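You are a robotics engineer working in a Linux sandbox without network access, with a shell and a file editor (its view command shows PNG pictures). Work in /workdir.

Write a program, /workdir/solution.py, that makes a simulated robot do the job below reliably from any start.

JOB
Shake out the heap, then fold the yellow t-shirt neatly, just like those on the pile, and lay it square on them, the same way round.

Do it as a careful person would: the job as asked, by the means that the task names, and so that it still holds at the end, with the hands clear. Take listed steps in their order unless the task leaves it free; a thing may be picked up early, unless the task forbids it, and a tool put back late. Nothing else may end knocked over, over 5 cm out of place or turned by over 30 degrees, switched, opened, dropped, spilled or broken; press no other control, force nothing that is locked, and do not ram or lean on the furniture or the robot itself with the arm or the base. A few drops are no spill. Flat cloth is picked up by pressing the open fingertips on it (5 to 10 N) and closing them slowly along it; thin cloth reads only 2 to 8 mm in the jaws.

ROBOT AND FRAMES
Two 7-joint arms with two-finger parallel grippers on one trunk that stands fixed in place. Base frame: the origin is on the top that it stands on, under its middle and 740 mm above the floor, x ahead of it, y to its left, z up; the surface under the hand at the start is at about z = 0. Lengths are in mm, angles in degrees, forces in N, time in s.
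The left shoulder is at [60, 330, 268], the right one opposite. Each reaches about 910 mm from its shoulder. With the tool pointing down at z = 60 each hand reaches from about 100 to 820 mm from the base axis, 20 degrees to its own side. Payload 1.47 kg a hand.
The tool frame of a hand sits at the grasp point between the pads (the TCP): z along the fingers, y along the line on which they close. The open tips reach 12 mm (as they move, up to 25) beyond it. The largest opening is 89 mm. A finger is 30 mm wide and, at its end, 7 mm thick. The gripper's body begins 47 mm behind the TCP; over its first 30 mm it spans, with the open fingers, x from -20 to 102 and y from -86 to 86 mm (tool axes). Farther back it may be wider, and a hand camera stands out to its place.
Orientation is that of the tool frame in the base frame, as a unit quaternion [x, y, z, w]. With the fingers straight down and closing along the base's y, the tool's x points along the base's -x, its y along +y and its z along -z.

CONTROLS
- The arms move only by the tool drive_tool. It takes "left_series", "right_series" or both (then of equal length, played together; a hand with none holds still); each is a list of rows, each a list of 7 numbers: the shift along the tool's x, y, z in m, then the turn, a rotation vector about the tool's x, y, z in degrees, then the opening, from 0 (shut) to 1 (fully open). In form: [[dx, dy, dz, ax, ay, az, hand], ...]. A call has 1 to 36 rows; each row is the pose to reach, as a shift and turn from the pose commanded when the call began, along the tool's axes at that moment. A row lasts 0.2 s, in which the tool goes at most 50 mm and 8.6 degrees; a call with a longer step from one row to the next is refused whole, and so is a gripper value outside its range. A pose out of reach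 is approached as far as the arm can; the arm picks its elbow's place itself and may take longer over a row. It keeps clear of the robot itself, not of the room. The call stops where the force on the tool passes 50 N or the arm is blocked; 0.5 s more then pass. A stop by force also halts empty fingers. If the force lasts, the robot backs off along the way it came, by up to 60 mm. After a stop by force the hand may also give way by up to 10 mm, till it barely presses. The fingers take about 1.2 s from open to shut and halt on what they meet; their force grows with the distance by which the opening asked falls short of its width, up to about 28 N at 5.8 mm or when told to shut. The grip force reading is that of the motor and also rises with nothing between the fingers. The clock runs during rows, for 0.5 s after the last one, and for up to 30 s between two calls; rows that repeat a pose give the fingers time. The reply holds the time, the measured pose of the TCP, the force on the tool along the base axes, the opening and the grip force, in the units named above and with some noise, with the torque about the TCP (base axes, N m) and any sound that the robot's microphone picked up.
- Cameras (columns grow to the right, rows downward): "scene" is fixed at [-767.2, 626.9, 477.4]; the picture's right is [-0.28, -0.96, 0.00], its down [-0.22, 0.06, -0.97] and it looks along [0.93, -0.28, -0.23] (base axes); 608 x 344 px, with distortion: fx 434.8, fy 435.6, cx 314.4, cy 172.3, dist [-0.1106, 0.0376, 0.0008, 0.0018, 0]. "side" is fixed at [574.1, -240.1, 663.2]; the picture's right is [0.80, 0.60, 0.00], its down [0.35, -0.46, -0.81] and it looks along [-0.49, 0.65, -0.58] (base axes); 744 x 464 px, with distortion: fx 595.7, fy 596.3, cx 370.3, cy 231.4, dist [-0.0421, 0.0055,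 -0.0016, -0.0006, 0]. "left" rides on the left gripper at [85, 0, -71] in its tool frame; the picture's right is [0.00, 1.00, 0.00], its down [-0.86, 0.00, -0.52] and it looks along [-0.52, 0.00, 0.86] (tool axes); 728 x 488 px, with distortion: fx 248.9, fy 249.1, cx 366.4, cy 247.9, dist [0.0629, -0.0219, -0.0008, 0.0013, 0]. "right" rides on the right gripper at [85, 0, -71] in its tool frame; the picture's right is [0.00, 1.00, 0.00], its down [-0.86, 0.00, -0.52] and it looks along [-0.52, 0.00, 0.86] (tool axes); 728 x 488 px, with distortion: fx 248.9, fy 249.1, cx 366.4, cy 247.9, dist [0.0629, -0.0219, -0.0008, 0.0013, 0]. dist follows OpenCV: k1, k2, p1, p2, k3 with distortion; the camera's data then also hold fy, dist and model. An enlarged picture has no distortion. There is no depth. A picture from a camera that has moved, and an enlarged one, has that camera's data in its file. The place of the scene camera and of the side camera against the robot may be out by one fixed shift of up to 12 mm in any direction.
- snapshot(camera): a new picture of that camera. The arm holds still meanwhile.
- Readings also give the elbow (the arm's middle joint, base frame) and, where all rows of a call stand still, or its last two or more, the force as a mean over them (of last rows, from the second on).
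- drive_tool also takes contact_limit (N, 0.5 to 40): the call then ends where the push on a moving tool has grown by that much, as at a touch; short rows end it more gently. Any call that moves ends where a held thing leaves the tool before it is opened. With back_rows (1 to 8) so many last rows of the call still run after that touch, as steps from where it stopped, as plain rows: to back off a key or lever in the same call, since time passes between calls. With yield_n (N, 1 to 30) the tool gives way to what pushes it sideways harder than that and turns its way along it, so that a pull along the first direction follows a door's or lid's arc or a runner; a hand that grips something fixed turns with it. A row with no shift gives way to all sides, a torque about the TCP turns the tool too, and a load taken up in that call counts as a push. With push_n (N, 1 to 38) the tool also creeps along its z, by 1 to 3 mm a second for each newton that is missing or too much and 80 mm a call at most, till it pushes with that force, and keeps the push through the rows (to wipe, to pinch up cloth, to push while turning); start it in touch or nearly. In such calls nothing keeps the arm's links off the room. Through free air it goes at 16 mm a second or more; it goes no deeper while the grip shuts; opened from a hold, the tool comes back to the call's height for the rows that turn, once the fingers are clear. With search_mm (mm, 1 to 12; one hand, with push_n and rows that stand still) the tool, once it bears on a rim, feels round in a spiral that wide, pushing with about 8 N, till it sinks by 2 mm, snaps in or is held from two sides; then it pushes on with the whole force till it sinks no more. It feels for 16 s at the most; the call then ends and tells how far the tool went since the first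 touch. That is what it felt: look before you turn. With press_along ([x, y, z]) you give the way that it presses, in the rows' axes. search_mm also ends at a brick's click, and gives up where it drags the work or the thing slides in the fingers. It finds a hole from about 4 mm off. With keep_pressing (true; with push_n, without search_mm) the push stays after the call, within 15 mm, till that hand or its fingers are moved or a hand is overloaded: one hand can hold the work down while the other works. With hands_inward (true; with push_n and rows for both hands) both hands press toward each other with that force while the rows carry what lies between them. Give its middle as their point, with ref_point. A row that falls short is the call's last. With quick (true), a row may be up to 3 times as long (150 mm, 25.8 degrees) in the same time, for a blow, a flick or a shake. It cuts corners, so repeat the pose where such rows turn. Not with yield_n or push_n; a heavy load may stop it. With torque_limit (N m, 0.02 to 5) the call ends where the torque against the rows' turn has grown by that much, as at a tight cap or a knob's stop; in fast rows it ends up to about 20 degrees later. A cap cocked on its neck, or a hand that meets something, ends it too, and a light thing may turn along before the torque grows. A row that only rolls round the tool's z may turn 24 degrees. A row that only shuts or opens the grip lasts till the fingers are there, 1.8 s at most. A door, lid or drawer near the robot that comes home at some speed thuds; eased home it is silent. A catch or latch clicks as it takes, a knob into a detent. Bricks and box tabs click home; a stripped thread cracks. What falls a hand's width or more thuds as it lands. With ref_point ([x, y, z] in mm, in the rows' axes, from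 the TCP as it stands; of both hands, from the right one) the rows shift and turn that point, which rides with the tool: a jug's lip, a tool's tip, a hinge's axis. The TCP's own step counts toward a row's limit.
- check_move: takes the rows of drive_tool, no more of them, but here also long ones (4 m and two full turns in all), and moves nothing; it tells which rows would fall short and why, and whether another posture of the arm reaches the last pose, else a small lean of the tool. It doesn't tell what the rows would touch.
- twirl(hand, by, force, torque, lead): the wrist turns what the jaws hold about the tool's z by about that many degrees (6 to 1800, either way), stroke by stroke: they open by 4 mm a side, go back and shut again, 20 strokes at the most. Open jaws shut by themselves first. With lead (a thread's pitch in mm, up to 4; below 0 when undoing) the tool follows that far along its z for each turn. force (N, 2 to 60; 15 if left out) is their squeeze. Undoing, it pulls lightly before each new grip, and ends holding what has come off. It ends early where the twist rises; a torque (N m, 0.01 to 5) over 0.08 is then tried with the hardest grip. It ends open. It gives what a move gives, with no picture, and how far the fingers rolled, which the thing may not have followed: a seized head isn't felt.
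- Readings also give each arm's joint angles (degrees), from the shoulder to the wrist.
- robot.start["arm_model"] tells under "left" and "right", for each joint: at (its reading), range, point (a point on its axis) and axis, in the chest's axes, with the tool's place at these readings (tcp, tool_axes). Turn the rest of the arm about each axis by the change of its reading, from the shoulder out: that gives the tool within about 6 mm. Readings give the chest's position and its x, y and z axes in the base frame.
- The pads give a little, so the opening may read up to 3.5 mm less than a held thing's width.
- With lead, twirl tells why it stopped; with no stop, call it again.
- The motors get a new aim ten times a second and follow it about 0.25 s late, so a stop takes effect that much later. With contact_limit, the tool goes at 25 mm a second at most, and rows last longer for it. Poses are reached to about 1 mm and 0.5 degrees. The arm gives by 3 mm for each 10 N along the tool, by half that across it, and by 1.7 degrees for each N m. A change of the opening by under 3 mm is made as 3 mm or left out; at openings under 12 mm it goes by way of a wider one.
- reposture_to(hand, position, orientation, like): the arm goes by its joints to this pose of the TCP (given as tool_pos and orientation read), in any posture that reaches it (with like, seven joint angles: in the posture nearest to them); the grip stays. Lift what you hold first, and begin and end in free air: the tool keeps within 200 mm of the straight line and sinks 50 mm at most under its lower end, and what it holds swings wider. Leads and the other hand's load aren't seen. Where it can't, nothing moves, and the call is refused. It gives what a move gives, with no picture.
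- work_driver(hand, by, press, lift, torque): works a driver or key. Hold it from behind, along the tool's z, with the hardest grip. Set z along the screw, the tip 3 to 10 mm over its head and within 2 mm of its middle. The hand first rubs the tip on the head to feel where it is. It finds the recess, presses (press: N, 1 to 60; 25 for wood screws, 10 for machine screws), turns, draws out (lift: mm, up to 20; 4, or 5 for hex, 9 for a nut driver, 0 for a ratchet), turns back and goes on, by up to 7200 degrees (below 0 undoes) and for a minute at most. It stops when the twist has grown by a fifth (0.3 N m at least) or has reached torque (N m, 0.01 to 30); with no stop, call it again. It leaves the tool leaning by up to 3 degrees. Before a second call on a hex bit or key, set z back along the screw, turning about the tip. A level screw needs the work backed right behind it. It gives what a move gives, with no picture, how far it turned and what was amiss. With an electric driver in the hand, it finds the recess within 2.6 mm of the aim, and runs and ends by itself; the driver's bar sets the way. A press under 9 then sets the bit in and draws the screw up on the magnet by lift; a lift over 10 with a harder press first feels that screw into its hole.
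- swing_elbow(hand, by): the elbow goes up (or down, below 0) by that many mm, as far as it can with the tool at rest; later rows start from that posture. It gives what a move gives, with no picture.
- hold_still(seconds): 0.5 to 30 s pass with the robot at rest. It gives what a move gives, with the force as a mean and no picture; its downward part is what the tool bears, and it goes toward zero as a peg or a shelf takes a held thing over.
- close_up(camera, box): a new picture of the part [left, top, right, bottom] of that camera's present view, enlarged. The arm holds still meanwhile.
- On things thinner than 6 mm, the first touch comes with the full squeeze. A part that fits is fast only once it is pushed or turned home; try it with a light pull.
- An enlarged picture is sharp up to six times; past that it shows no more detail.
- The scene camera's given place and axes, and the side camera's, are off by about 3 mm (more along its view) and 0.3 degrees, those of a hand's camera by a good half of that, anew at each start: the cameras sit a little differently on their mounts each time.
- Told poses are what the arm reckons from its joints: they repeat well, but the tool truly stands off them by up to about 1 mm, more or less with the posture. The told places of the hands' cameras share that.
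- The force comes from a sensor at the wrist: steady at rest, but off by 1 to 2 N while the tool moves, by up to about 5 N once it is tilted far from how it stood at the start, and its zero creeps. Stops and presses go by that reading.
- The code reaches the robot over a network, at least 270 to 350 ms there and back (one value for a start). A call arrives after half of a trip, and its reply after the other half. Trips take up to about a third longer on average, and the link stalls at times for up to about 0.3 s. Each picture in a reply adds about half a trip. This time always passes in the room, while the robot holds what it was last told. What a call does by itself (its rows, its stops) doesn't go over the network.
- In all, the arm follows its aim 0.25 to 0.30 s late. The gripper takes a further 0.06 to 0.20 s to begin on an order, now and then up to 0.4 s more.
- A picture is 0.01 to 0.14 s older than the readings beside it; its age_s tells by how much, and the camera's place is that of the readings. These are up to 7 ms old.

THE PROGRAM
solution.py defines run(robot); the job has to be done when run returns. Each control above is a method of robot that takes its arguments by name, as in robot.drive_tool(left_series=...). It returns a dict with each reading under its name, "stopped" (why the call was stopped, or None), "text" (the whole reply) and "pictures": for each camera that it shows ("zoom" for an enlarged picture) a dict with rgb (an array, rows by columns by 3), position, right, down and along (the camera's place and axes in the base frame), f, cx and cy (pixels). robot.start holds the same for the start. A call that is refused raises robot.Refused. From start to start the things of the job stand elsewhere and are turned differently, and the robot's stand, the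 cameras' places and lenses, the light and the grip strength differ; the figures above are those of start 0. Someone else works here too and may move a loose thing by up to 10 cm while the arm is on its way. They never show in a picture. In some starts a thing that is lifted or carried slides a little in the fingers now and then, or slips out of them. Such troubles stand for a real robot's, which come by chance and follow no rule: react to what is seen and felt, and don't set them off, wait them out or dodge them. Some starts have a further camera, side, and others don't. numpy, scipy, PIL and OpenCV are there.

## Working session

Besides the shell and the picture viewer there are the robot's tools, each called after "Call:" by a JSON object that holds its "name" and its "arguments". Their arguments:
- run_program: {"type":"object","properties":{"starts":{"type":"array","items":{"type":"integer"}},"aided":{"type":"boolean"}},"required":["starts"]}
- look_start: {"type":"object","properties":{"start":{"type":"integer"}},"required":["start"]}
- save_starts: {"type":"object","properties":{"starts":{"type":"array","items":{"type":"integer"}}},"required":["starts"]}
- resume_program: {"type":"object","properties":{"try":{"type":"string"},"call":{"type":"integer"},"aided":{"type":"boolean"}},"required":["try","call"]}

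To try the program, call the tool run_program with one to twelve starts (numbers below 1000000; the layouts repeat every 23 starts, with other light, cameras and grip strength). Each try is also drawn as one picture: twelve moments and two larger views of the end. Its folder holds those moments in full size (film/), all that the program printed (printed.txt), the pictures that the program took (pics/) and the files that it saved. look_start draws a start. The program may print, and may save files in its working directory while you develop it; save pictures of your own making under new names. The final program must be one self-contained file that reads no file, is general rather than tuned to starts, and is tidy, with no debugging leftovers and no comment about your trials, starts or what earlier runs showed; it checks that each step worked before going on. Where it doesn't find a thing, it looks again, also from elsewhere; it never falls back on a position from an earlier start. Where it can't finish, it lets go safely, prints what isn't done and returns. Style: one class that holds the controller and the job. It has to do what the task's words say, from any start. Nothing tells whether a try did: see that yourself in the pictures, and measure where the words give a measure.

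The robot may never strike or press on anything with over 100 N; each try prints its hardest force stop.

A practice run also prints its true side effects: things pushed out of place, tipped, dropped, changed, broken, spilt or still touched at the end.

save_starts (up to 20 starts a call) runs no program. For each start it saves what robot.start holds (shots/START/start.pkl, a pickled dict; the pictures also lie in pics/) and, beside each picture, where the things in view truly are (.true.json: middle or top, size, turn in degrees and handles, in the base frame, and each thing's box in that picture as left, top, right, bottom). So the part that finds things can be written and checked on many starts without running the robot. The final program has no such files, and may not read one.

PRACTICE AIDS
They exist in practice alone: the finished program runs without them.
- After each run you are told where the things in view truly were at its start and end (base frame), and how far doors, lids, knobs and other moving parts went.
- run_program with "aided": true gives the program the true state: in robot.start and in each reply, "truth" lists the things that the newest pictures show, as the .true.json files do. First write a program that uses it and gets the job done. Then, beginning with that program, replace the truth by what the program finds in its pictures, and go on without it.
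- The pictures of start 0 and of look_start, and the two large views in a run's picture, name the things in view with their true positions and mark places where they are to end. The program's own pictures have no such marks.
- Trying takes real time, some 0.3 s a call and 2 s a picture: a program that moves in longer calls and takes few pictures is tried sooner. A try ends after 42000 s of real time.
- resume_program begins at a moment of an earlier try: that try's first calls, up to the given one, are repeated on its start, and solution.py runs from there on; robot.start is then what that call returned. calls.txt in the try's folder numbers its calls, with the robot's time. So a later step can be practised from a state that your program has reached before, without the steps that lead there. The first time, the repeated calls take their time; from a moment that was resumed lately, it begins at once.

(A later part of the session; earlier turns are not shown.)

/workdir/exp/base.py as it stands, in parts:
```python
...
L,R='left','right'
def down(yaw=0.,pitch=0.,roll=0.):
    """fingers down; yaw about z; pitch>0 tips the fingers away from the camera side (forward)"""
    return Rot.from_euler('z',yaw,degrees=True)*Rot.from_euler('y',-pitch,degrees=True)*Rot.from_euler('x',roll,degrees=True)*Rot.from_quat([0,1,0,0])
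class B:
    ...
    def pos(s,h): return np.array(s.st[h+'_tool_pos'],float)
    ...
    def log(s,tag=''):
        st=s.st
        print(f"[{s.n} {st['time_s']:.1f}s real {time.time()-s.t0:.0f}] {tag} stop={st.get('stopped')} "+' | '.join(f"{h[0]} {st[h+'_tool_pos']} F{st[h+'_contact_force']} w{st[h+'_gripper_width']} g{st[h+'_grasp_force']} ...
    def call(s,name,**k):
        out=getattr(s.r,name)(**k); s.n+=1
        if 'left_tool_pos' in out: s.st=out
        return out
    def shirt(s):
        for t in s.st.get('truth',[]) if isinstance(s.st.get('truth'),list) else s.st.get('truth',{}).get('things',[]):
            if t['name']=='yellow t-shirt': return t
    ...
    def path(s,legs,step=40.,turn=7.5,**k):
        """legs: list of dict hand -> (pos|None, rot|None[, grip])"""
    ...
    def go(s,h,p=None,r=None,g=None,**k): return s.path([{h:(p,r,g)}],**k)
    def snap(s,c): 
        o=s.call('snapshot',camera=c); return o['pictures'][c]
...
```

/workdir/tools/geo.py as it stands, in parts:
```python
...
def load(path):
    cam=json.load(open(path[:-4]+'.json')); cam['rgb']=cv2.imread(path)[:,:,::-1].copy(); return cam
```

View /workdir/runs/003_start7/film.png

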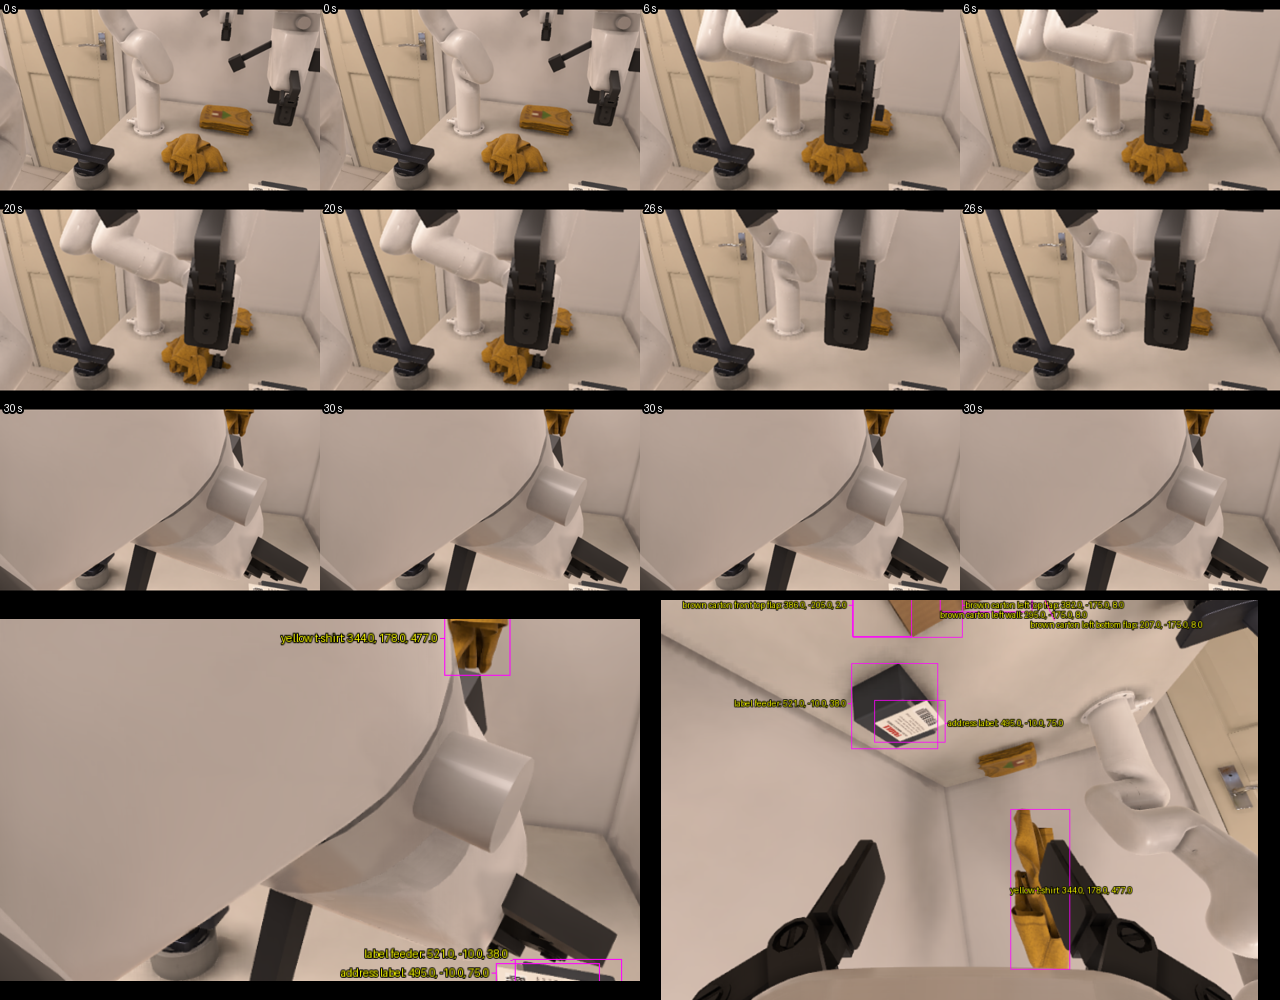

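View /workdir/runs/003_start7/pics/002_zoom.png

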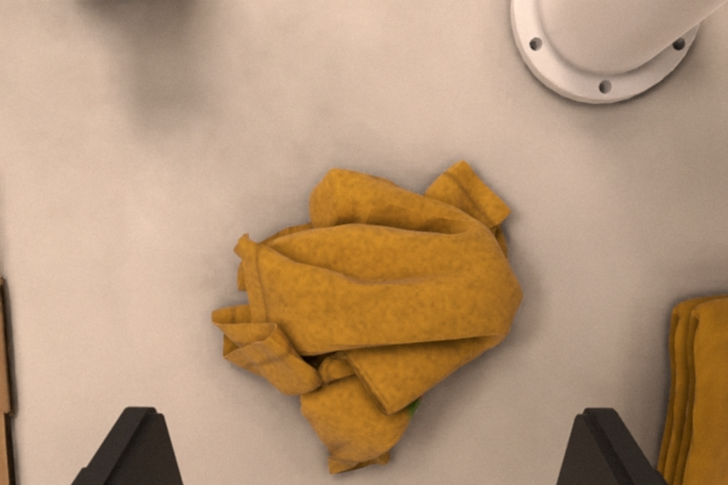

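View /workdir/runs/003_start7/pics/013_right.png

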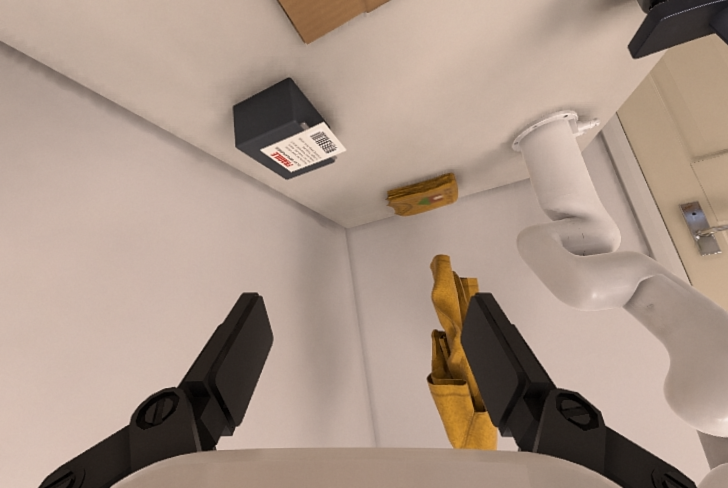

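```bash
cd /workdir; cat > tools/kin.py <<'E'
import numpy as np,pickle,sys
from scipy.spatial.transform import Rotation as Rot
sys.path.insert(0,'/workdir/exp')
from base import down
ST=pickle.load(open('/workdir/shots/7/start.pkl','rb'))
class Arm:
    def __init__(s,h,st=ST):
        m=st['arm_model'][h]; s.q0=np.radians(m['at']); s.lim=np.radians(m['range'])
        s.P=np.array(m['point'])+[0,0,268]; s.A=np.array(m['axis']); s.A/=np.linalg.norm(s.A,axis=1)[:,None]
        s.tcp=np.array(m['tcp'])+[0,0,268]; s.R0=Rot.from_matrix(np.array(m['tool_axes']).T).as_matrix()
    def fk(s,q):
        Rm=np.eye(3); t=np.zeros(3); P=[];A=[]
        for i in range(7):
            p=Rm@s.P[i]+t; a=Rm@s.A[i]; P.append(p);A.append(a)
            Ri=Rot.from_rotvec(a*(q[i]-s.q0[i])).as_matrix()
            Rm=Ri@Rm; t=Ri@(t-p)+p
        return Rm@s.tcp+t,Rm@s.R0,np.array(P),np.array(A)
    def ik(s,p,R,q,it=60):
        q=q.copy(); R=R.as_matrix()
        for _ in range(it):
            t,Rm,P,A=s.fk(q)
            e=np.r_[(p-t)/300,Rot.from_matrix(R@Rm.T).as_rotvec()]
            J=np.vstack([np.cross(A,t-P).T/300,A.T])
            Ji=J.T@np.linalg.inv(J@J.T+1e-3*np.eye(6))
            mid=s.lim.mean(1); half=(s.lim[:,1]-s.lim[:,0])/2
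            g=-((q-mid)/half)**5*0.3
            dq=Ji@e+(np.eye(7)-np.linalg.pinv(J)@J)@g
            q=np.clip(q+dq*min(1,0.3/np.abs(dq).max()),s.lim[:,0],s.lim[:,1])
        t,Rm,P,A=s.fk(q)
        return q,np.linalg.norm(p-t),np.degrees(Rot.from_matrix(R@Rm.T).magnitude()),P
if __name__=='__main__':
    np.set_printoptions(precision=0,suppress=True,linewidth=200)
    for h in ['left','right']:
        a=Arm(h); print(h,a.fk(np.zeros(7))[2],a.fk(np.zeros(7))[0],a.fk(np.zeros(7))[1])
    a=Arm('left'); print(a.fk(np.radians([-70.0, -37.6, 39.5, 65.5, 39.4, 119.1, 174.2]))[0])
    a=Arm('right'); print(a.fk(np.radians([101.4, -115.8, -39.6, 143.6, -53.5, 93.5, -175.3]))[0])
E
python3 tools/kin.py; python3 - <<'E'
import pickle
for s in range(0,23,2):
    st=pickle.load(open(f'/workdir/shots/{s}/start.pkl','rb')); print(s,st['left_joint angles'],st['right_joint angles'],st['left_elbow'],st['right_elbow'],st['left_orientation'],st['right_orientation'])
E
```

```text
left [[  60.  330.  268.]
 [  60.  330.  268.]
 [  60.  330.  561.]
 [ 113.  330.  561.]
 [  35.  330.  903.]
 [  35.  330.  903.]
 [ -41.  330. 1000.]] [ -41.  330. 1150.] [[-1.  0.  0.]
 [-0. -1.  0.]
 [ 0.  0.  1.]]
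right [[  60. -330.  268.]
 [  60. -330.  268.]
 [  60. -330.  561.]
 [ 113. -330.  561.]
 [  35. -330.  903.]
 [  35. -330.  903.]
 [ -41. -330. 1000.]] [ -41. -330. 1150.] [[-1. -0. -0.]
 [ 0. -1.  0.]
 [-0.  0.  1.]]
[379. 166. 619.]
[ 350. -226.  347.]
0 [-52.8, -19.6, 18.6, 116.8, 6.3, 82.0, 143.8] [43.3, 2.4, 4.3, 91.9, -0.2, 85.6, -132.4] [42.0, 279.1, 561.0] [104.1, -283.0, 559.0] [0.0, 1.0, -0.001, 0.0] [0.001, 1.0, 0.0, 0.0]
2 [-58.9, -21.6, 27.6, 121.5, 10.0, 78.0, 144.8] [43.7, 2.6, 4.3, 102.9, -0.2, 74.5, -131.8] [47.9, 261.9, 558.0] [105.0, -281.9, 558.2] [0.001, 1.0, 0.0, 0.0] [0.002, 1.0, 0.0, 0.0]
4 [-43.8, -19.3, 15.5, 120.8, 5.2, 77.9, 149.7] [30.2, 10.4, 11.7, 87.9, -2.1, 81.9, -138.0] [34.9, 286.0, 561.0] [144.0, -269.2, 547.0] [0.001, 1.0, 0.0, 0.0] [0.001, 1.0, 0.0, 0.0]
6 [-49.3, -20.2, 12.3, 116.4, 4.3, 83.5, 141.7] [47.0, 8.1, 4.6, 88.0, -0.7, 84.0, -128.3] [34.1, 282.0, 561.0] [120.0, -258.9, 551.0] [0.001, 1.0, -0.001, -0.001] [0.0, 1.0, 0.0, 0.0]
8 [-64.1, -23.0, 30.0, 119.2, 11.6, 81.2, 142.2] [43.0, 19.3, 4.3, 82.1, -1.5, 78.8, -132.7] [51.9, 253.1, 555.1] [164.1, -228.1, 526.9] [0.0, 1.0, -0.001, 0.001] [-0.001, 1.0, -0.001, 0.0]
10 [-56.0, -18.8, 24.5, 113.0, 7.7, 84.4, 146.6] [39.8, 15.1, 4.5, 92.3, -1.2, 72.7, -135.5] [51.1, 276.8, 560.8] [155.0, -246.2, 536.9] [0.0, 1.0, 0.0, -0.001] [0.001, 1.0, 0.0, 0.0]
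12 [-62.0, -55.4, 29.4, 137.5, 23.8, 93.8, 137.4] [43.1, 2.5, 4.9, 97.2, -0.2, 80.3, -131.9] [-18.2, 128.1, 471.9] [103.9, -282.2, 558.0] [0.0, 1.0, 0.001, 0.0] [0.001, 1.0, 0.0, 0.0]
14 [-45.1, -35.1, 22.8, 131.5, 12.9, 81.6, 151.9] [-102.5, -26.0, 86.6, 99.5, 26.1, 83.0, 160.2] [-16.0, 224.0, 536.0] [137.8, -219.0, 533.0] [0.0, 1.0, 0.002, 0.0] [-0.001, 1.0, -0.001, 0.0]
16 [-45.4, -32.5, 21.1, 132.3, 11.4, 78.6, 150.5] [43.3, 5.5, 6.9, 99.3, -0.7, 75.2, -129.7] [-8.0, 234.2, 540.9] [114.0, -271.1, 555.0] [-0.001, 1.0, 0.0, 0.0] [-0.001, 1.0, 0.0, 0.001]
18 [-41.4, -25.3, 21.1, 130.3, 9.2, 73.6, 155.2] [24.2, 18.4, 16.8, 87.5, -5.5, 74.9, -138.4] [12.0, 262.1, 554.0] [182.0, -259.0, 530.1] [0.0, 1.0, 0.0, 0.0] [0.0, 1.0, -0.001, 0.0]
20 [-56.2, -46.1, 22.9, 141.5, 16.6, 82.5, 137.9] [44.2, 4.0, 4.9, 98.7, -0.3, 77.3, -130.8] [-21.9, 171.0, 506.0] [108.9, -276.1, 557.2] [0.0, 1.0, -0.001, 0.002] [0.001, 1.0, 0.0, 0.0]
22 [-49.6, -38.0, 18.3, 125.1, 11.1, 91.4, 145.3] [42.7, 19.8, 5.0, 84.8, -1.8, 75.5, -132.1] [-19.0, 212.2, 530.1] [165.9, -226.0, 526.3] [0.0, 1.0, 0.0, 0.0] [0.0, 1.0, 0.0, 0.0]
```

View /workdir/viz/m_side.png

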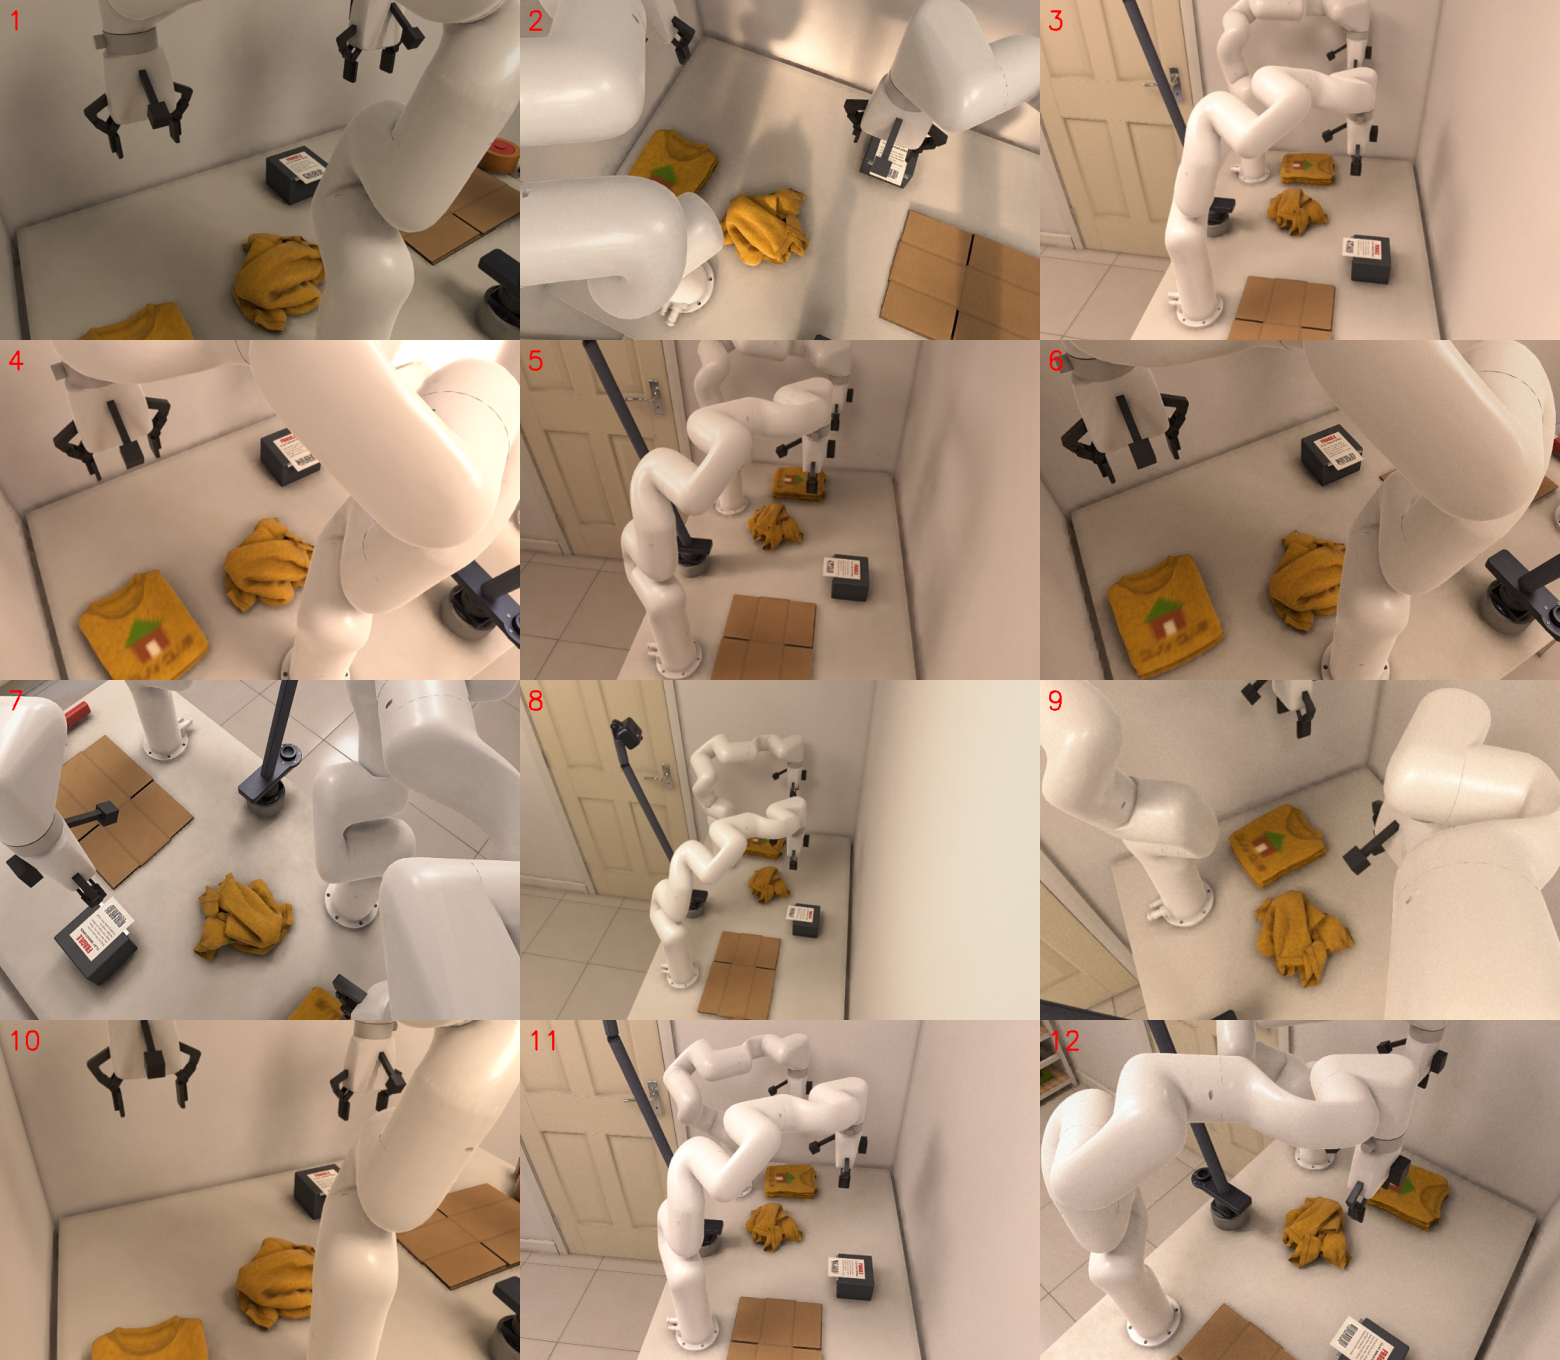

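```bash
cd /workdir; cat >> exp/base.py <<'E'
def aim(head=0.,tip=0.,roll=0.):
    """tool tipped from straight down towards the heading; camera on the far/top side"""
    return Rot.from_euler('z',head,degrees=True)*Rot.from_euler('y',-tip,degrees=True)*Rot.from_quat([1,0,0,0])*Rot.from_euler('z',roll,degrees=True)
def brief(b):
    t=b.shirt()
    if t: print('   T',{k:v for k,v in t.items() if k not in('name','box')},flush=True)
    print('   Q',b.st['left_joint angles'],b.st['left_elbow'],b.st['right_joint angles'],b.st['right_elbow'],[l for l in b.st['text'].split('\n') if 'reach' in l or 'sound' in l or 'heard' in l])
E
cat > /tmp/k.py <<'E'
import sys; sys.path.insert(0,'/workdir/tools')
from kin import *
from base import aim
np.set_printoptions(precision=0,suppress=True,linewidth=200)
for h,sg in [('left',1),('right',-1)]:
    a=Arm(h); q=np.radians([0,0,0,90,0,90,0]) 
    for p,r in [((430,sg*250,400),aim()),((420,sg*200,760),aim(-sg*20,60)),((420,sg*200,760),aim(-sg*20,30)),((420,sg*200,700),aim(-sg*20,0)),((420,-sg*200,220),aim(-sg*56,90)),((330,-sg*70,220),aim(-sg*56,90)),((270,sg*20,260),aim(-sg*56,90)),((270,sg*20,260),aim(-sg*56,70)),((420,sg*250,650),aim(-sg*45,45)),((200,sg*0,20),aim(0,0)),((200,sg*150,20),aim(0,0)),((200,sg*330,20),aim(0,0)),((180,-sg*150,20),aim(0,0)),((200,-sg*450,20),aim(0,0)),((500,-sg*300,20),aim(0,0)),((500,-sg*400,20),aim(-sg*60,30)),((600,-sg*400,20),aim(-sg*60,45))]:
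        q,e,er,P=a.ik(np.array(p,float),r,q,150); print(h,p,np.degrees(q),round(e,1),round(er,1),'elbow',P[3],'wrist',P[4])
E
python3 /tmp/k.py
```

```text
left (430, 250, 400) [  5. -18.   6. 107.   2.  91.  11.] 0.0 0.0 elbow [ 21. 329. 563.] wrist [355. 264. 647.]
left (420, 200, 760) [ 11. -29.   4.  82.   6.  67.  -4.] 0.0 0.0 elbow [-35. 346. 550.] wrist [182. 281. 818.]
left (420, 200, 760) [ -6.  13.  59.  19. -29. 122.  10.] 50.0 4.2 elbow [156. 295. 548.] wrist [254. 275. 884.]
left (420, 200, 700) [ -3.  23.  50.  21. -14. 142.  24.] 113.3 13.6 elbow [207. 296. 525.] wrist [373. 266. 832.]
left (420, -200, 220) [ 133.   76.  -81.  127. -173.   50. -111.] 0.0 0.0 elbow [-96.  85. 332.] wrist [223. -35. 247.]
left (330, -70, 220) [ 161.   76.  -84.  159. -169.   55. -109.] 0.0 0.0 elbow [-193.  189.  336.] wrist [132.  94. 245.]
left (270, 20, 260) [ 175.  106.  -92.  180. -171.  -55. -109.] 438.1 113.8 elbow [-216.  253.  188.] wrist [117. 203. 286.]
left (270, 20, 260) [ 175.   93. -156.  177. -155.  -23. -175.] 268.9 61.7 elbow [-232.  283.  298.] wrist [102. 274. 404.]
left (420, 250, 650) [ 163.  -22. -127.   19. -175.  -95. -175.] 56.0 27.9 elbow [206. 331. 527.] wrist [359. 349. 843.]
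left (200, 0, 20) [ 175. -116. -175.   -3. -167.  -95. -112.] 433.3 82.2 elbow [300. 346.  93.] wrist [643. 385.  30.]
left (200, 150, 20) [ 175. -116. -175.   -3. -172.  -95. -140.] 356.3 55.6 elbow [300. 346.  93.] wrist [643. 385.  30.]
left (200, 330, 20) [ 175. -116. -175.   -3. -175.  -95. -169.] 315.3 34.4 elbow [300. 346.  93.] wrist [643. 385.  30.]
left (180, -150, 20) [ 175. -116. -173.   -3. -160.  -95.  -87.] 533.9 107.6 elbow [300. 345.  93.] wrist [643. 386.  30.]
left (200, -450, 20) [ 175. -116. -168.   -3. -146.  -95.  -67.] 730.0 132.7 elbow [301. 340.  93.] wrist [643. 390.  29.]
left (500, -300, 20) [ 175. -116. -175.   -3. -159.  -95. -100.] 586.4 95.6 elbow [300. 346.  93.] wrist [643. 385.  30.]
left (500, -400, 20) [ 175. -116. -166.   -3. -145.  -93. -164.] 603.1 106.8 elbow [301. 338.  94.] wrist [642. 391.  29.]
left (600, -400, 20) [ 175. -116. -167.   -3. -147.  -79. -167.] 617.1 103.7 elbow [301. 339.  94.] wrist [642. 391.  29.]
right (430, -250, 400) [  5. -18.   6. 107.   2.  91.  11.] 0.0 0.0 elbow [  20. -328.  563.] wrist [ 355. -264.  647.]
right (420, -200, 760) [ 11. -29.   4.  82.   6.  67.  -4.] 0.0 0.0 elbow [ -35. -346.  549.] wrist [ 182. -282.  818.]
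right (420, -200, 760) [ -7.  13.  59.  19. -29. 122.  10.] 49.8 4.3 elbow [ 155. -296.  548.] wrist [ 254. -275.  884.]
right (420, -200, 700) [ -3.  23.  50.  21. -14. 142.  23.] 111.4 13.4 elbow [ 206. -298.  525.] wrist [ 371. -268.  834.]
right (420, 200, 220) [ 133.   76.  -81.  127. -173.   50. -111.] 0.0 0.0 elbow [-96. -85. 332.] wrist [223.  35. 247.]
right (330, 70, 220) [ 161.   76.  -84.  159. -169.   55. -109.] 0.0 0.0 elbow [-193. -189.  336.] wrist [132. -94. 245.]
right (270, -20, 260) [ 175.  106.  -92.  180. -171.  -54. -109.] 437.9 113.5 elbow [-217. -253.  189.] wrist [ 117. -203.  286.]
right (270, -20, 260) [ 175.   93. -156.  177. -155.  -23. -175.] 268.9 61.7 elbow [-232. -283.  298.] wrist [ 102. -273.  404.]
right (420, -250, 650) [ 163.  -22. -127.   19. -175.  -95. -175.] 55.9 27.9 elbow [ 206. -331.  527.] wrist [ 359. -349.  843.]
right (200, 0, 20) [ 175. -116. -175.   -3. -167.  -95. -112.] 433.3 82.3 elbow [ 300. -346.   92.] wrist [ 643. -385.   30.]
right (200, -150, 20) [ 175. -116. -175.   -3. -172.  -95. -140.] 356.3 55.6 elbow [ 300. -346.   92.] wrist [ 643. -385.   30.]
right (200, -330, 20) [ 175. -116. -175.   -3. -175.  -95. -169.] 315.2 34.4 elbow [ 300. -346.   92.] wrist [ 643. -385.   30.]
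right (180, 150, 20) [ 175. -116. -173.   -3. -160.  -95.  -87.] 533.6 107.7 elbow [ 300. -345.   93.] wrist [ 643. -386.   30.]
right (200, 450, 20) [ 175. -116. -168.   -3. -146.  -95.  -67.] 729.8 132.7 elbow [ 301. -340.   93.] wrist [ 642. -390.   29.]
right (500, 300, 20) [ 175. -116. -175.   -3. -159.  -95. -100.] 586.6 95.6 elbow [ 300. -346.   92.] wrist [ 643. -385.   30.]
right (500, 400, 20) [ 175. -116. -166.   -3. -145.  -93. -164.] 603.1 106.8 elbow [ 301. -338.   94.] wrist [ 642. -391.   29.]
right (600, 400, 20) [ 175. -116. -167.   -3. -147.  -79. -167.] 617.2 103.7 elbow [ 301. -339.   94.] wrist [ 642. -391.   29.]
```

```bash
cd /workdir; python3 - <<'E'
import re
s=open('tools/kin.py').read()
s=s.replace("g=-((q-mid)/half)**5*0.3","g=-((q-mid)/half)**9*0.1-0.2*q*np.array([0,0,1,0,.5,0,0])")
s=s.replace("if __name__","""    def solve(s,p,R,sg):
        best=None; p=np.array(p,float); hd=np.arctan2(p[1]-s.P[0][1],p[0]-60)*(-1 if sg>0 else 1)
        for q6 in (80,0,-50):
            for q7 in (0,):
                q=np.radians([0,0,0,100,0,q6,q7]); q[0]=hd
                r=s.ik(p,R,q,80); c=r[1]+r[2]+abs(r[0][2])+abs(r[0][4])
                if best is None or c<best[0]: best=(c,r)
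        return best[1]
if __name__""",1)
open('tools/kin.py','w').write(s)
s=open('/tmp/k.py').read()
s=s.replace("a.ik(np.array(p,float),r,q,150)","a.solve(p,r,sg)").replace("[('left',1),('right',-1)]","[('right',-1)]")
open('/tmp/k.py','w').write(s)
E
python3 /tmp/k.py
```

```text
right (430, -250, 400) [ 12. -18.   0. 107.  -0.  91.  12.] 0.0 0.0 elbow [  22. -338.  563.] wrist [ 356. -266.  647.]
right (420, -200, 760) [ 20. -29.  -0.  82.   0.  67.  -0.] 0.0 0.0 elbow [ -30. -363.  550.] wrist [ 183. -286.  817.]
right (420, -200, 760) [ 28.  13. -34.  11.  23. 124.  -6.] 39.7 3.3 elbow [ 169. -305.  544.] wrist [ 230. -266.  887.]
right (420, -200, 700) [ 20.  19.  -1.  12.   0. 146.  -1.] 92.6 2.1 elbow [ 198. -280.  527.] wrist [ 304. -241.  859.]
right (420, 200, 220) [ 56.  41.   0. 124.  -0. -75.   0.] 0.0 0.0 elbow [ 191. -139.  455.] wrist [282.  -5. 144.]
right (330, 70, 220) [ 56.  31.   0. 155.  -0. -95.  -0.] 5.1 1.1 elbow [ 169. -168.  493.] wrist [ 192. -135.  144.]
right (270, -20, 260) [ 56.  16.   0. 178.  -0. -95.  -0.] 40.8 9.1 elbow [ 135. -220.  534.] wrist [ 130. -227.  183.]
right (270, -20, 260) [ 56. -31.  -0. 181.  -1. -44.   0.] 35.7 3.7 elbow [   1. -417.  546.] wrist [ 135. -221.  288.]
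right (420, -250, 650) [ 29. -31. -19.  90.  15.  82. -32.] 0.0 0.0 elbow [ -26. -396.  545.] wrist [ 236. -377.  779.]
right (200, 0, 20) [ 67.   6.   0. 152.  -0.  22.  67.] 0.0 0.0 elbow [  92. -255.  554.] wrist [170. -70. 267.]
right (200, -150, 20) [ 52. -17.  -0. 178.  -0.  20.  52.] 0.0 0.0 elbow [  38. -358.  564.] wrist [ 153. -210.  267.]
right (200, -330, 20) [   0. -116.    0.  181.    0.  101.    0.] 161.4 14.0 elbow [-226. -330.  187.] wrist [  51. -330.  402.]
right (180, 150, 20) [ 76.  24.   0. 123.  -0.  33.  76.] 0.0 0.0 elbow [ 101. -166.  513.] wrist [162.  76. 267.]
right (200, 450, 20) [80. 82. -0. 19.  0. 77. 80.] 59.1 2.1 elbow [113. -37. 254.] wrist [174. 308. 264.]
right (500, 300, 20) [55. 84. -0. 16.  0. 79. 55.] 39.9 1.2 elbow [230. -87. 246.] wrist [431. 201. 265.]
right (500, 400, 20) [59. 81.  0. 32.  0. 36. -2.] 19.3 0.4 elbow [214. -76. 261.] wrist [393. 220. 197.]
right (600, 400, 20) [ 51.  90.   8.  24.   1.  21. -13.] 42.1 1.2 elbow [238. -97. 214.] wrist [446. 177. 146.]
```

```bash
cd /workdir; cat > exp/e2.py <<'E'
SG={L:1,R:-1}; OTHER={L:R,R:L}
def lowest(b):
    c=np.array(b.shirt()['own_corners']); i=c[:,2].argmin(); return i,c[i]
def regrasp(b,h):
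    """h takes the lowest tip"""
    sg=SG[h]; o=OTHER[h]
    for k in range(3):
        b.call('hold_still',seconds=0.5); print(lowest(b))
    i,c=lowest(b)
    hd=np.degrees(np.arctan2(c[1]-sg*330,c[0]-60)); r=aim(hd,70); ax=r.apply([0,0,1])
    g=c+[0,0,22]
    b.go(h,g-ax*170,r,1.0); b.log('pre'); brief(b); b.snap(h)
    i,c=lowest(b); g=c+[0,0,22]
    b.go(h,g-ax*70); b.snap(h); brief(b)
    b.go(h,g+ax*5,step=25); b.snap(h); brief(b)
    b.go(h,g=0); b.log('closed'); brief(b); b.snap(h)
    return np.linalg.norm(b.pos(h)-b.pos(o))
def run(robot):
    b=B(robot)
    t=b.shirt(); c=np.array(t['centre'])
    b.path([{L:([400,280,380],down(-45)),R:([430,-250,400],down(-45))},{L:([400,250,380],aim()),R:([430,-250,400],aim())}]); b.log('home'); brief(b); b.snap(L); b.snap(R)
    b.go(L,[c[0],c[1],110],aim(),0.6); b.go(L,[c[0],c[1],45]); b.log('down'); brief(b)
    b.go(L,g=0); b.log('closed')
    b.path([{L:([c[0]+30,c[1],400],)},{L:([420,180,760],aim(-20,60))}]); b.log('hang'); brief(b)
    d=regrasp(b,R); print('length',d)
    w=0.4*d
    b.path([{L:([420,w,680],aim(-30,55)),R:([420,-w,680],aim(30,55))}]); b.log('level'); brief(b)
    b.go(L,g=1); b.log('released'); brief(b)
    b.path([{L:([400,300,560],aim(-30,55)),R:([420,-180,790],aim(20,65))}]); b.log('hang2'); brief(b)
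    d=regrasp(b,L); print('length',d)
    w=0.48*d
    b.path([{L:([420,w,600],aim(-30,45)),R:([420,-w,600],aim(30,45))}]); b.log('level'); brief(b)
    b.snap('scene'); b.snap('side'); b.snap(L); b.snap(R)
E
cat exp/base.py exp/e2.py > solution.py
```

```text
(no output)
```

Call:
{"name": "run_program", "arguments": {"starts": [7,8], "aided": true}}

```text
start 7: the program ran to its end; ended at 71 s after 37 calls; force stops 0; side effects: cs shirt is still touched; picture: runs/004_start7/film.png
truly, at the start (base frame, mm): yellow t-shirt middle [266.0, 172.0, 28.0], its own corners (two of the hem, then the upper outer ends) [[201.0, 181.0, 2.0], [242.0, 99.0, 2.0], [276.0, 76.0, 1.0], [210.0, 247.0, 1.0]], the middle of its top edge [368.0, 167.0, 2.0], 20% lying open; address label middle [495.0, -10.0, 75.0], turned -90.0 degrees; label feeder middle [521.0, -10.0, 38.0], turned -90.0 degrees; folded yellow t-shirt middle [365.0, 474.0, 31.0], turned -89.0 degrees; brown carton left top flap middle [382.0, -175.0, 8.0], turned to 0.0 degrees (shut 90.0, open 0.0); folded yellow t-shirt middle [371.0, 474.0, 10.0], turned -89.0 degrees; brown carton front top flap middle [386.0, -205.0, 2.0], turned to 0.0 degrees (shut 90.0, open 0.0); brown carton left wall middle [295.0, -175.0, 8.0], turned to 2.0 degrees (shut 90.0, open 0.0); brown carton middle [295.0, -205.0, 2.0], turned -90.0 degrees; brown carton left bottom flap middle [207.0, -175.0, 8.0], turned to 0.0 degrees (shut 90.0, open 0.0); brown carton front bottom flap middle [204.0, -205.0, 2.0], turned to 0.0 degrees (shut 90.0, open 0.0)
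truly, at the end (base frame, mm): yellow t-shirt middle [445.0, 5.0, 484.0], its own corners (two of the hem, then the upper outer ends) [[405.0, 35.0, 383.0], [427.0, 207.0, 589.0], [454.0, 134.0, 294.0], [440.0, -204.0, 573.0]], the middle of its top edge [467.0, -113.0, 380.0], 19% lying open
truly, parts that move: brown carton left top flap turns from 90 (shut) to 0 (open) degrees: 0 at the start, 0 to 0 on the way, 0 at the end; brown carton front top flap turns from 90 (shut) to 0 (open) degrees: 0 at the start, 0 to 0 on the way, 0 at the end; brown carton left wall turns from 90 (shut) to 0 (open) degrees: 2 at the start, 2 to 2 on the way, 2 at the end; brown carton left bottom flap turns from 90 (shut) to 0 (open) degrees: 0 at the start, 0 to 0 on the way, 0 at the end; brown carton front bottom flap turns from 90 (shut) to 0 (open) degrees: 0 at the start, 0 to 0 on the way, 0 at the end; brown carton back top flap turns from 90 (shut) to 0 (open) degrees: 0 at the start, 0 to 0 on the way, 0 at the end; brown carton back wall turns from 90 (shut) to 0 (open) degrees: 178 at the start, 178 to 178 on the way, 178 at the end; brown carton back bottom flap turns from 90 (shut) to 0 (open) degrees: 0 at the start, 0 to 0 on the way, 0 at the end
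, 'own_corners': [[381.0, -128.0, 493.0], [401.0, -147.0, 325.0], [454.0, -172.0, 351.0], [450.0, -170.0, 772.0]], 'lies_open': 0.13, 'neck': [526.0, -199.0, 583.0]}
   Q [56.4, -43.0, 9.1, 160.0, 44.0, -9.2, -34.7] [-36.1, 460.0, 517.9] [80.5, -31.8, -20.0, 76.3, -45.7, 74.7, 24.4] [58.9, -443.9, 543.0] []
   T {'centre': [448.0, -162.0, 554.0], 'corners': [[413.0, -242.0, 456.0], [559.0, -185.0, 539.0], [476.0, -71.0, 399.0], [375.0, -138.0, 491.0]], 'top_z': 810.0, 'own_corners': [[381.0, -128.0, 493.0], [401.0, -147.0, 325.0], [454.0, -172.0, 351.0], [450.0, -170.0, 772.0]], 'lies_open': 0.13, 'neck': [527.0, -199.0, 583.0]}
   Q [82.8, -18.7, -19.0, 149.7, 27.8, -25.6, -27.8] [71.0, 379.0, 561.0] [80.5, -31.8, -20.0, 76.3, -45.7, 74.7, 24.4] [58.9, -443.9, 543.0] []
   T {'centre': [449.0, -167.0, 554.0], 'corners': [[402.0, -245.0, 457.0], [559.0, -179.0, 539.0], [501.0, -94.0, 403.0], [378.0, -133.0, 491.0]], 'top_z': 810.0, 'own_corners': [[386.0, -125.0, 492.0], [413.0, -163.0, 324.0], [451.0, -179.0, 352.0], [450.0, -170.0, 772.0]], 'lies_open': 0.12, 'neck': [527.0, -196.0, 583.0]}
   Q [93.6, -1.1, -38.9, 139.3, 1.1, -28.7, -1.5] [91.0, 293.0, 562.1] [80.5, -31.8, -20.0, 76.3, -45.7, 74.7, 24.4] [58.9, -443.9, 543.0] []
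[31 63.4s real 535] closed stop=None l [404.1, -149.8, 345.0] F[0.1, 0.2, 0.5] w4.4 g5.0 | r [420.0, -180.0, 790.4] F[0.0, -0.4, -0.5] w2.8 g25.2
   T {'centre': [447.0, -173.0, 553.0], 'corners': [[377.0, -244.0, 452.0], [560.0, -183.0, 540.0], [509.0, -132.0, 417.0], [387.0, -125.0, 491.0]], 'top_z': 809.0, 'own_corners': [[395.0, -118.0, 493.0], [412.0, -162.0, 338.0], [452.0, -185.0, 352.0], [450.0, -170.0, 772.0]], 'lies_open': 0.11, 'neck': [528.0, -199.0, 583.0]}
   Q [93.5, -1.2, -38.8, 139.4, 0.9, -28.7, -1.4] [91.0, 293.0, 562.1] [80.5, -31.8, -20.0, 76.3, -45.7, 74.7, 24.4] [58.9, -443.9, 543.0] []
length 446.7057308788415
[33 68.2s real 573] level stop=None l [419.1, 212.0, 601.1] F[0.3, 0.0, 0.1] w4.4 g5.1 | r [419.3, -214.4, 600.2] F[-0.1, 0.0, 0.1] w2.8 g24.9
   T {'centre': [445.0, 5.0, 484.0], 'corners': [[420.0, -214.0, 602.0], [457.0, -202.0, 563.0], [453.0, 205.0, 583.0], [419.0, 214.0, 595.0]], 'top_z': 618.0, 'own_corners': [[404.0, 35.0, 383.0], [427.0, 207.0, 588.0], [456.0, 134.0, 294.0], [440.0, -204.0, 573.0]], 'lies_open': 0.19, 'neck': [467.0, -113.0, 380.0]}
   Q [4.8, -37.9, 2.8, 106.8, 18.1, 69.3, -22.1] [-78.1, 339.1, 531.1] [82.5, -51.9, -26.2, 105.2, -40.0, 79.1, 19.3] [57.1, -533.0, 486.0] []

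start 8: the program ran to its end; ended at 64 s after 37 calls; force stops 0; side effects: cs shirt is still touched; picture: runs/004_start8/film.png
truly, at the start (base frame, mm): yellow t-shirt middle [315.0, 195.0, 28.0], its own corners (two of the hem, then the upper outer ends) [[254.0, 219.0, 2.0], [273.0, 129.0, 2.0], [301.0, 99.0, 1.0], [279.0, 281.0, 1.0]], the middle of its top edge [412.0, 164.0, 2.0], 20% lying open; address label middle [495.0, -10.0, 75.0], turned -90.0 degrees; label feeder middle [521.0, -10.0, 38.0], turned -90.0 degrees; folded yellow t-shirt middle [246.0, 481.0, 31.0], turned -94.0 degrees; folded yellow t-shirt middle [251.0, 477.0, 10.0], turned -94.0 degrees; brown carton left top flap middle [382.0, -175.0, 8.0], turned to 0.0 degrees (shut 90.0, open 0.0); brown carton front top flap middle [386.0, -205.0, 2.0], turned to 0.0 degrees (shut 90.0, open 0.0); brown carton left wall middle [295.0, -175.0, 8.0], turned to 2.0 degrees (shut 90.0, open 0.0); brown carton middle [295.0, -205.0, 2.0], turned -90.0 degrees
truly, at the end (base frame, mm): yellow t-shirt middle [442.0, 4.0, 509.0], its own corners (two of the hem, then the upper outer ends) [[411.0, 69.0, 397.0], [409.0, 223.0, 586.0], [454.0, 105.0, 321.0], [442.0, -197.0, 572.0]], the middle of its top edge [464.0, -134.0, 428.0], 23% lying open
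truly, parts that move: brown carton left top flap turns from 90 (shut) to 0 (open) degrees: 0 at the start, 0 to 0 on the way, 0 at the end; brown carton front top flap turns from 90 (shut) to 0 (open) degrees: 0 at the start, 0 to 0 on the way, 0 at the end; brown carton left wall turns from 90 (shut) to 0 (open) degrees: 2 at the start, 2 to 2 on the way, 2 at the end; brown carton back top flap turns from 90 (shut) to 0 (open) degrees: 0 at the start, 0 to 0 on the way, 0 at the end; brown carton right top flap turns from 90 (shut) to 0 (open) degrees: -0 at the start, -0 to -0 on the way, -0 at the end; brown carton back wall turns from 90 (shut) to 0 (open) degrees: 178 at the start, 178 to 178 on the way, 178 at the end; brown carton left bottom flap turns from 90 (shut) to 0 (open) degrees: 0 at the start, 0 to 0 on the way, 0 at the end; brown carton front bottom flap turns from 90 (shut) to 0 (open) degrees: 0 at the start, 0 to 0 on the way, 0 at the end
n_corners': [[407.0, -112.0, 486.0], [457.0, -98.0, 340.0], [457.0, -179.0, 400.0], [452.0, -168.0, 772.0]], 'lies_open': 0.13, 'neck': [483.0, -246.0, 641.0]}
   Q [43.0, -46.0, 14.7, 157.3, 54.3, -2.4, -42.4] [-78.0, 440.0, 507.8] [73.5, -30.5, -18.3, 76.6, -40.5, 72.5, 22.4] [46.1, -436.0, 546.1] []
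   T {'centre': [455.0, -162.0, 579.0], 'corners': [[502.0, -263.0, 593.0], [521.0, -113.0, 420.0], [445.0, -89.0, 353.0], [377.0, -197.0, 465.0]], 'top_z': 814.0, 'own_corners': [[407.0, -112.0, 486.0], [457.0, -98.0, 340.0], [457.0, -179.0, 400.0], [452.0, -169.0, 772.0]], 'lies_open': 0.13, 'neck': [482.0, -247.0, 641.0]}
   Q [76.7, -20.7, -17.4, 147.1, 39.4, -22.9, -38.5] [62.1, 389.0, 559.9] [73.5, -30.5, -18.3, 76.6, -40.5, 72.5, 22.4] [46.1, -436.0, 546.1] []
   T {'centre': [455.0, -162.0, 579.0], 'corners': [[502.0, -263.0, 593.0], [522.0, -112.0, 420.0], [447.0, -90.0, 353.0], [376.0, -197.0, 465.0]], 'top_z': 814.0, 'own_corners': [[407.0, -112.0, 486.0], [459.0, -98.0, 340.0], [458.0, -179.0, 400.0], [452.0, -168.0, 772.0]], 'lies_open': 0.13, 'neck': [483.0, -246.0, 641.0]}
   Q [95.2, -4.8, -44.6, 138.4, 10.5, -25.4, -11.6] [96.2, 313.9, 563.1] [73.5, -30.5, -18.3, 76.6, -40.5, 72.5, 22.4] [46.1, -436.0, 546.1] []
[31 57.9s real 483] closed stop=None l [460.6, -101.0, 361.0] F[1.4, -1.4, -0.1] w2.3 g28.0 | r [420.2, -180.0, 790.2] F[0.0, 0.0, -0.4] w4.0 g28.1
   T {'centre': [457.0, -161.0, 579.0], 'corners': [[491.0, -266.0, 592.0], [536.0, -157.0, 430.0], [440.0, -81.0, 380.0], [368.0, -179.0, 471.0]], 'top_z': 814.0, 'own_corners': [[400.0, -112.0, 486.0], [458.0, -91.0, 342.0], [472.0, -176.0, 401.0], [452.0, -168.0, 772.0]], 'lies_open': 0.13, 'neck': [478.0, -249.0, 642.0]}
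   Q [95.2, -4.9, -44.7, 138.6, 10.2, -25.5, -11.3] [96.1, 315.1, 563.0] [73.5, -30.5, -18.3, 76.6, -40.5, 72.5, 22.4] [46.1, -436.0, 546.1] []
length 438.2759404758605
[33 61.5s real 514] level stop=None l [420.8, 210.2, 600.1] F[0.8, -1.1, -0.5] w2.3 g27.9 | r [419.4, -209.9, 599.7] F[-0.1, 0.2, 0.0] w4.0 g27.8
   T {'centre': [443.0, 4.0, 509.0], 'corners': [[429.0, -204.0, 600.0], [455.0, -208.0, 580.0], [448.0, 212.0, 599.0], [400.0, 220.0, 607.0]], 'top_z': 635.0, 'own_corners': [[413.0, 70.0, 397.0], [409.0, 223.0, 586.0], [458.0, 105.0, 321.0], [442.0, -197.0, 571.0]], 'lies_open': 0.23, 'neck': [464.0, -134.0, 428.0]}
   Q [4.8, -38.0, 2.8, 107.4, 18.7, 68.5, -22.7] [-78.9, 339.2, 531.0] [77.2, -49.6, -25.5, 105.8, -35.6, 76.0, 17.0] [39.1, -523.1, 493.9] []
```

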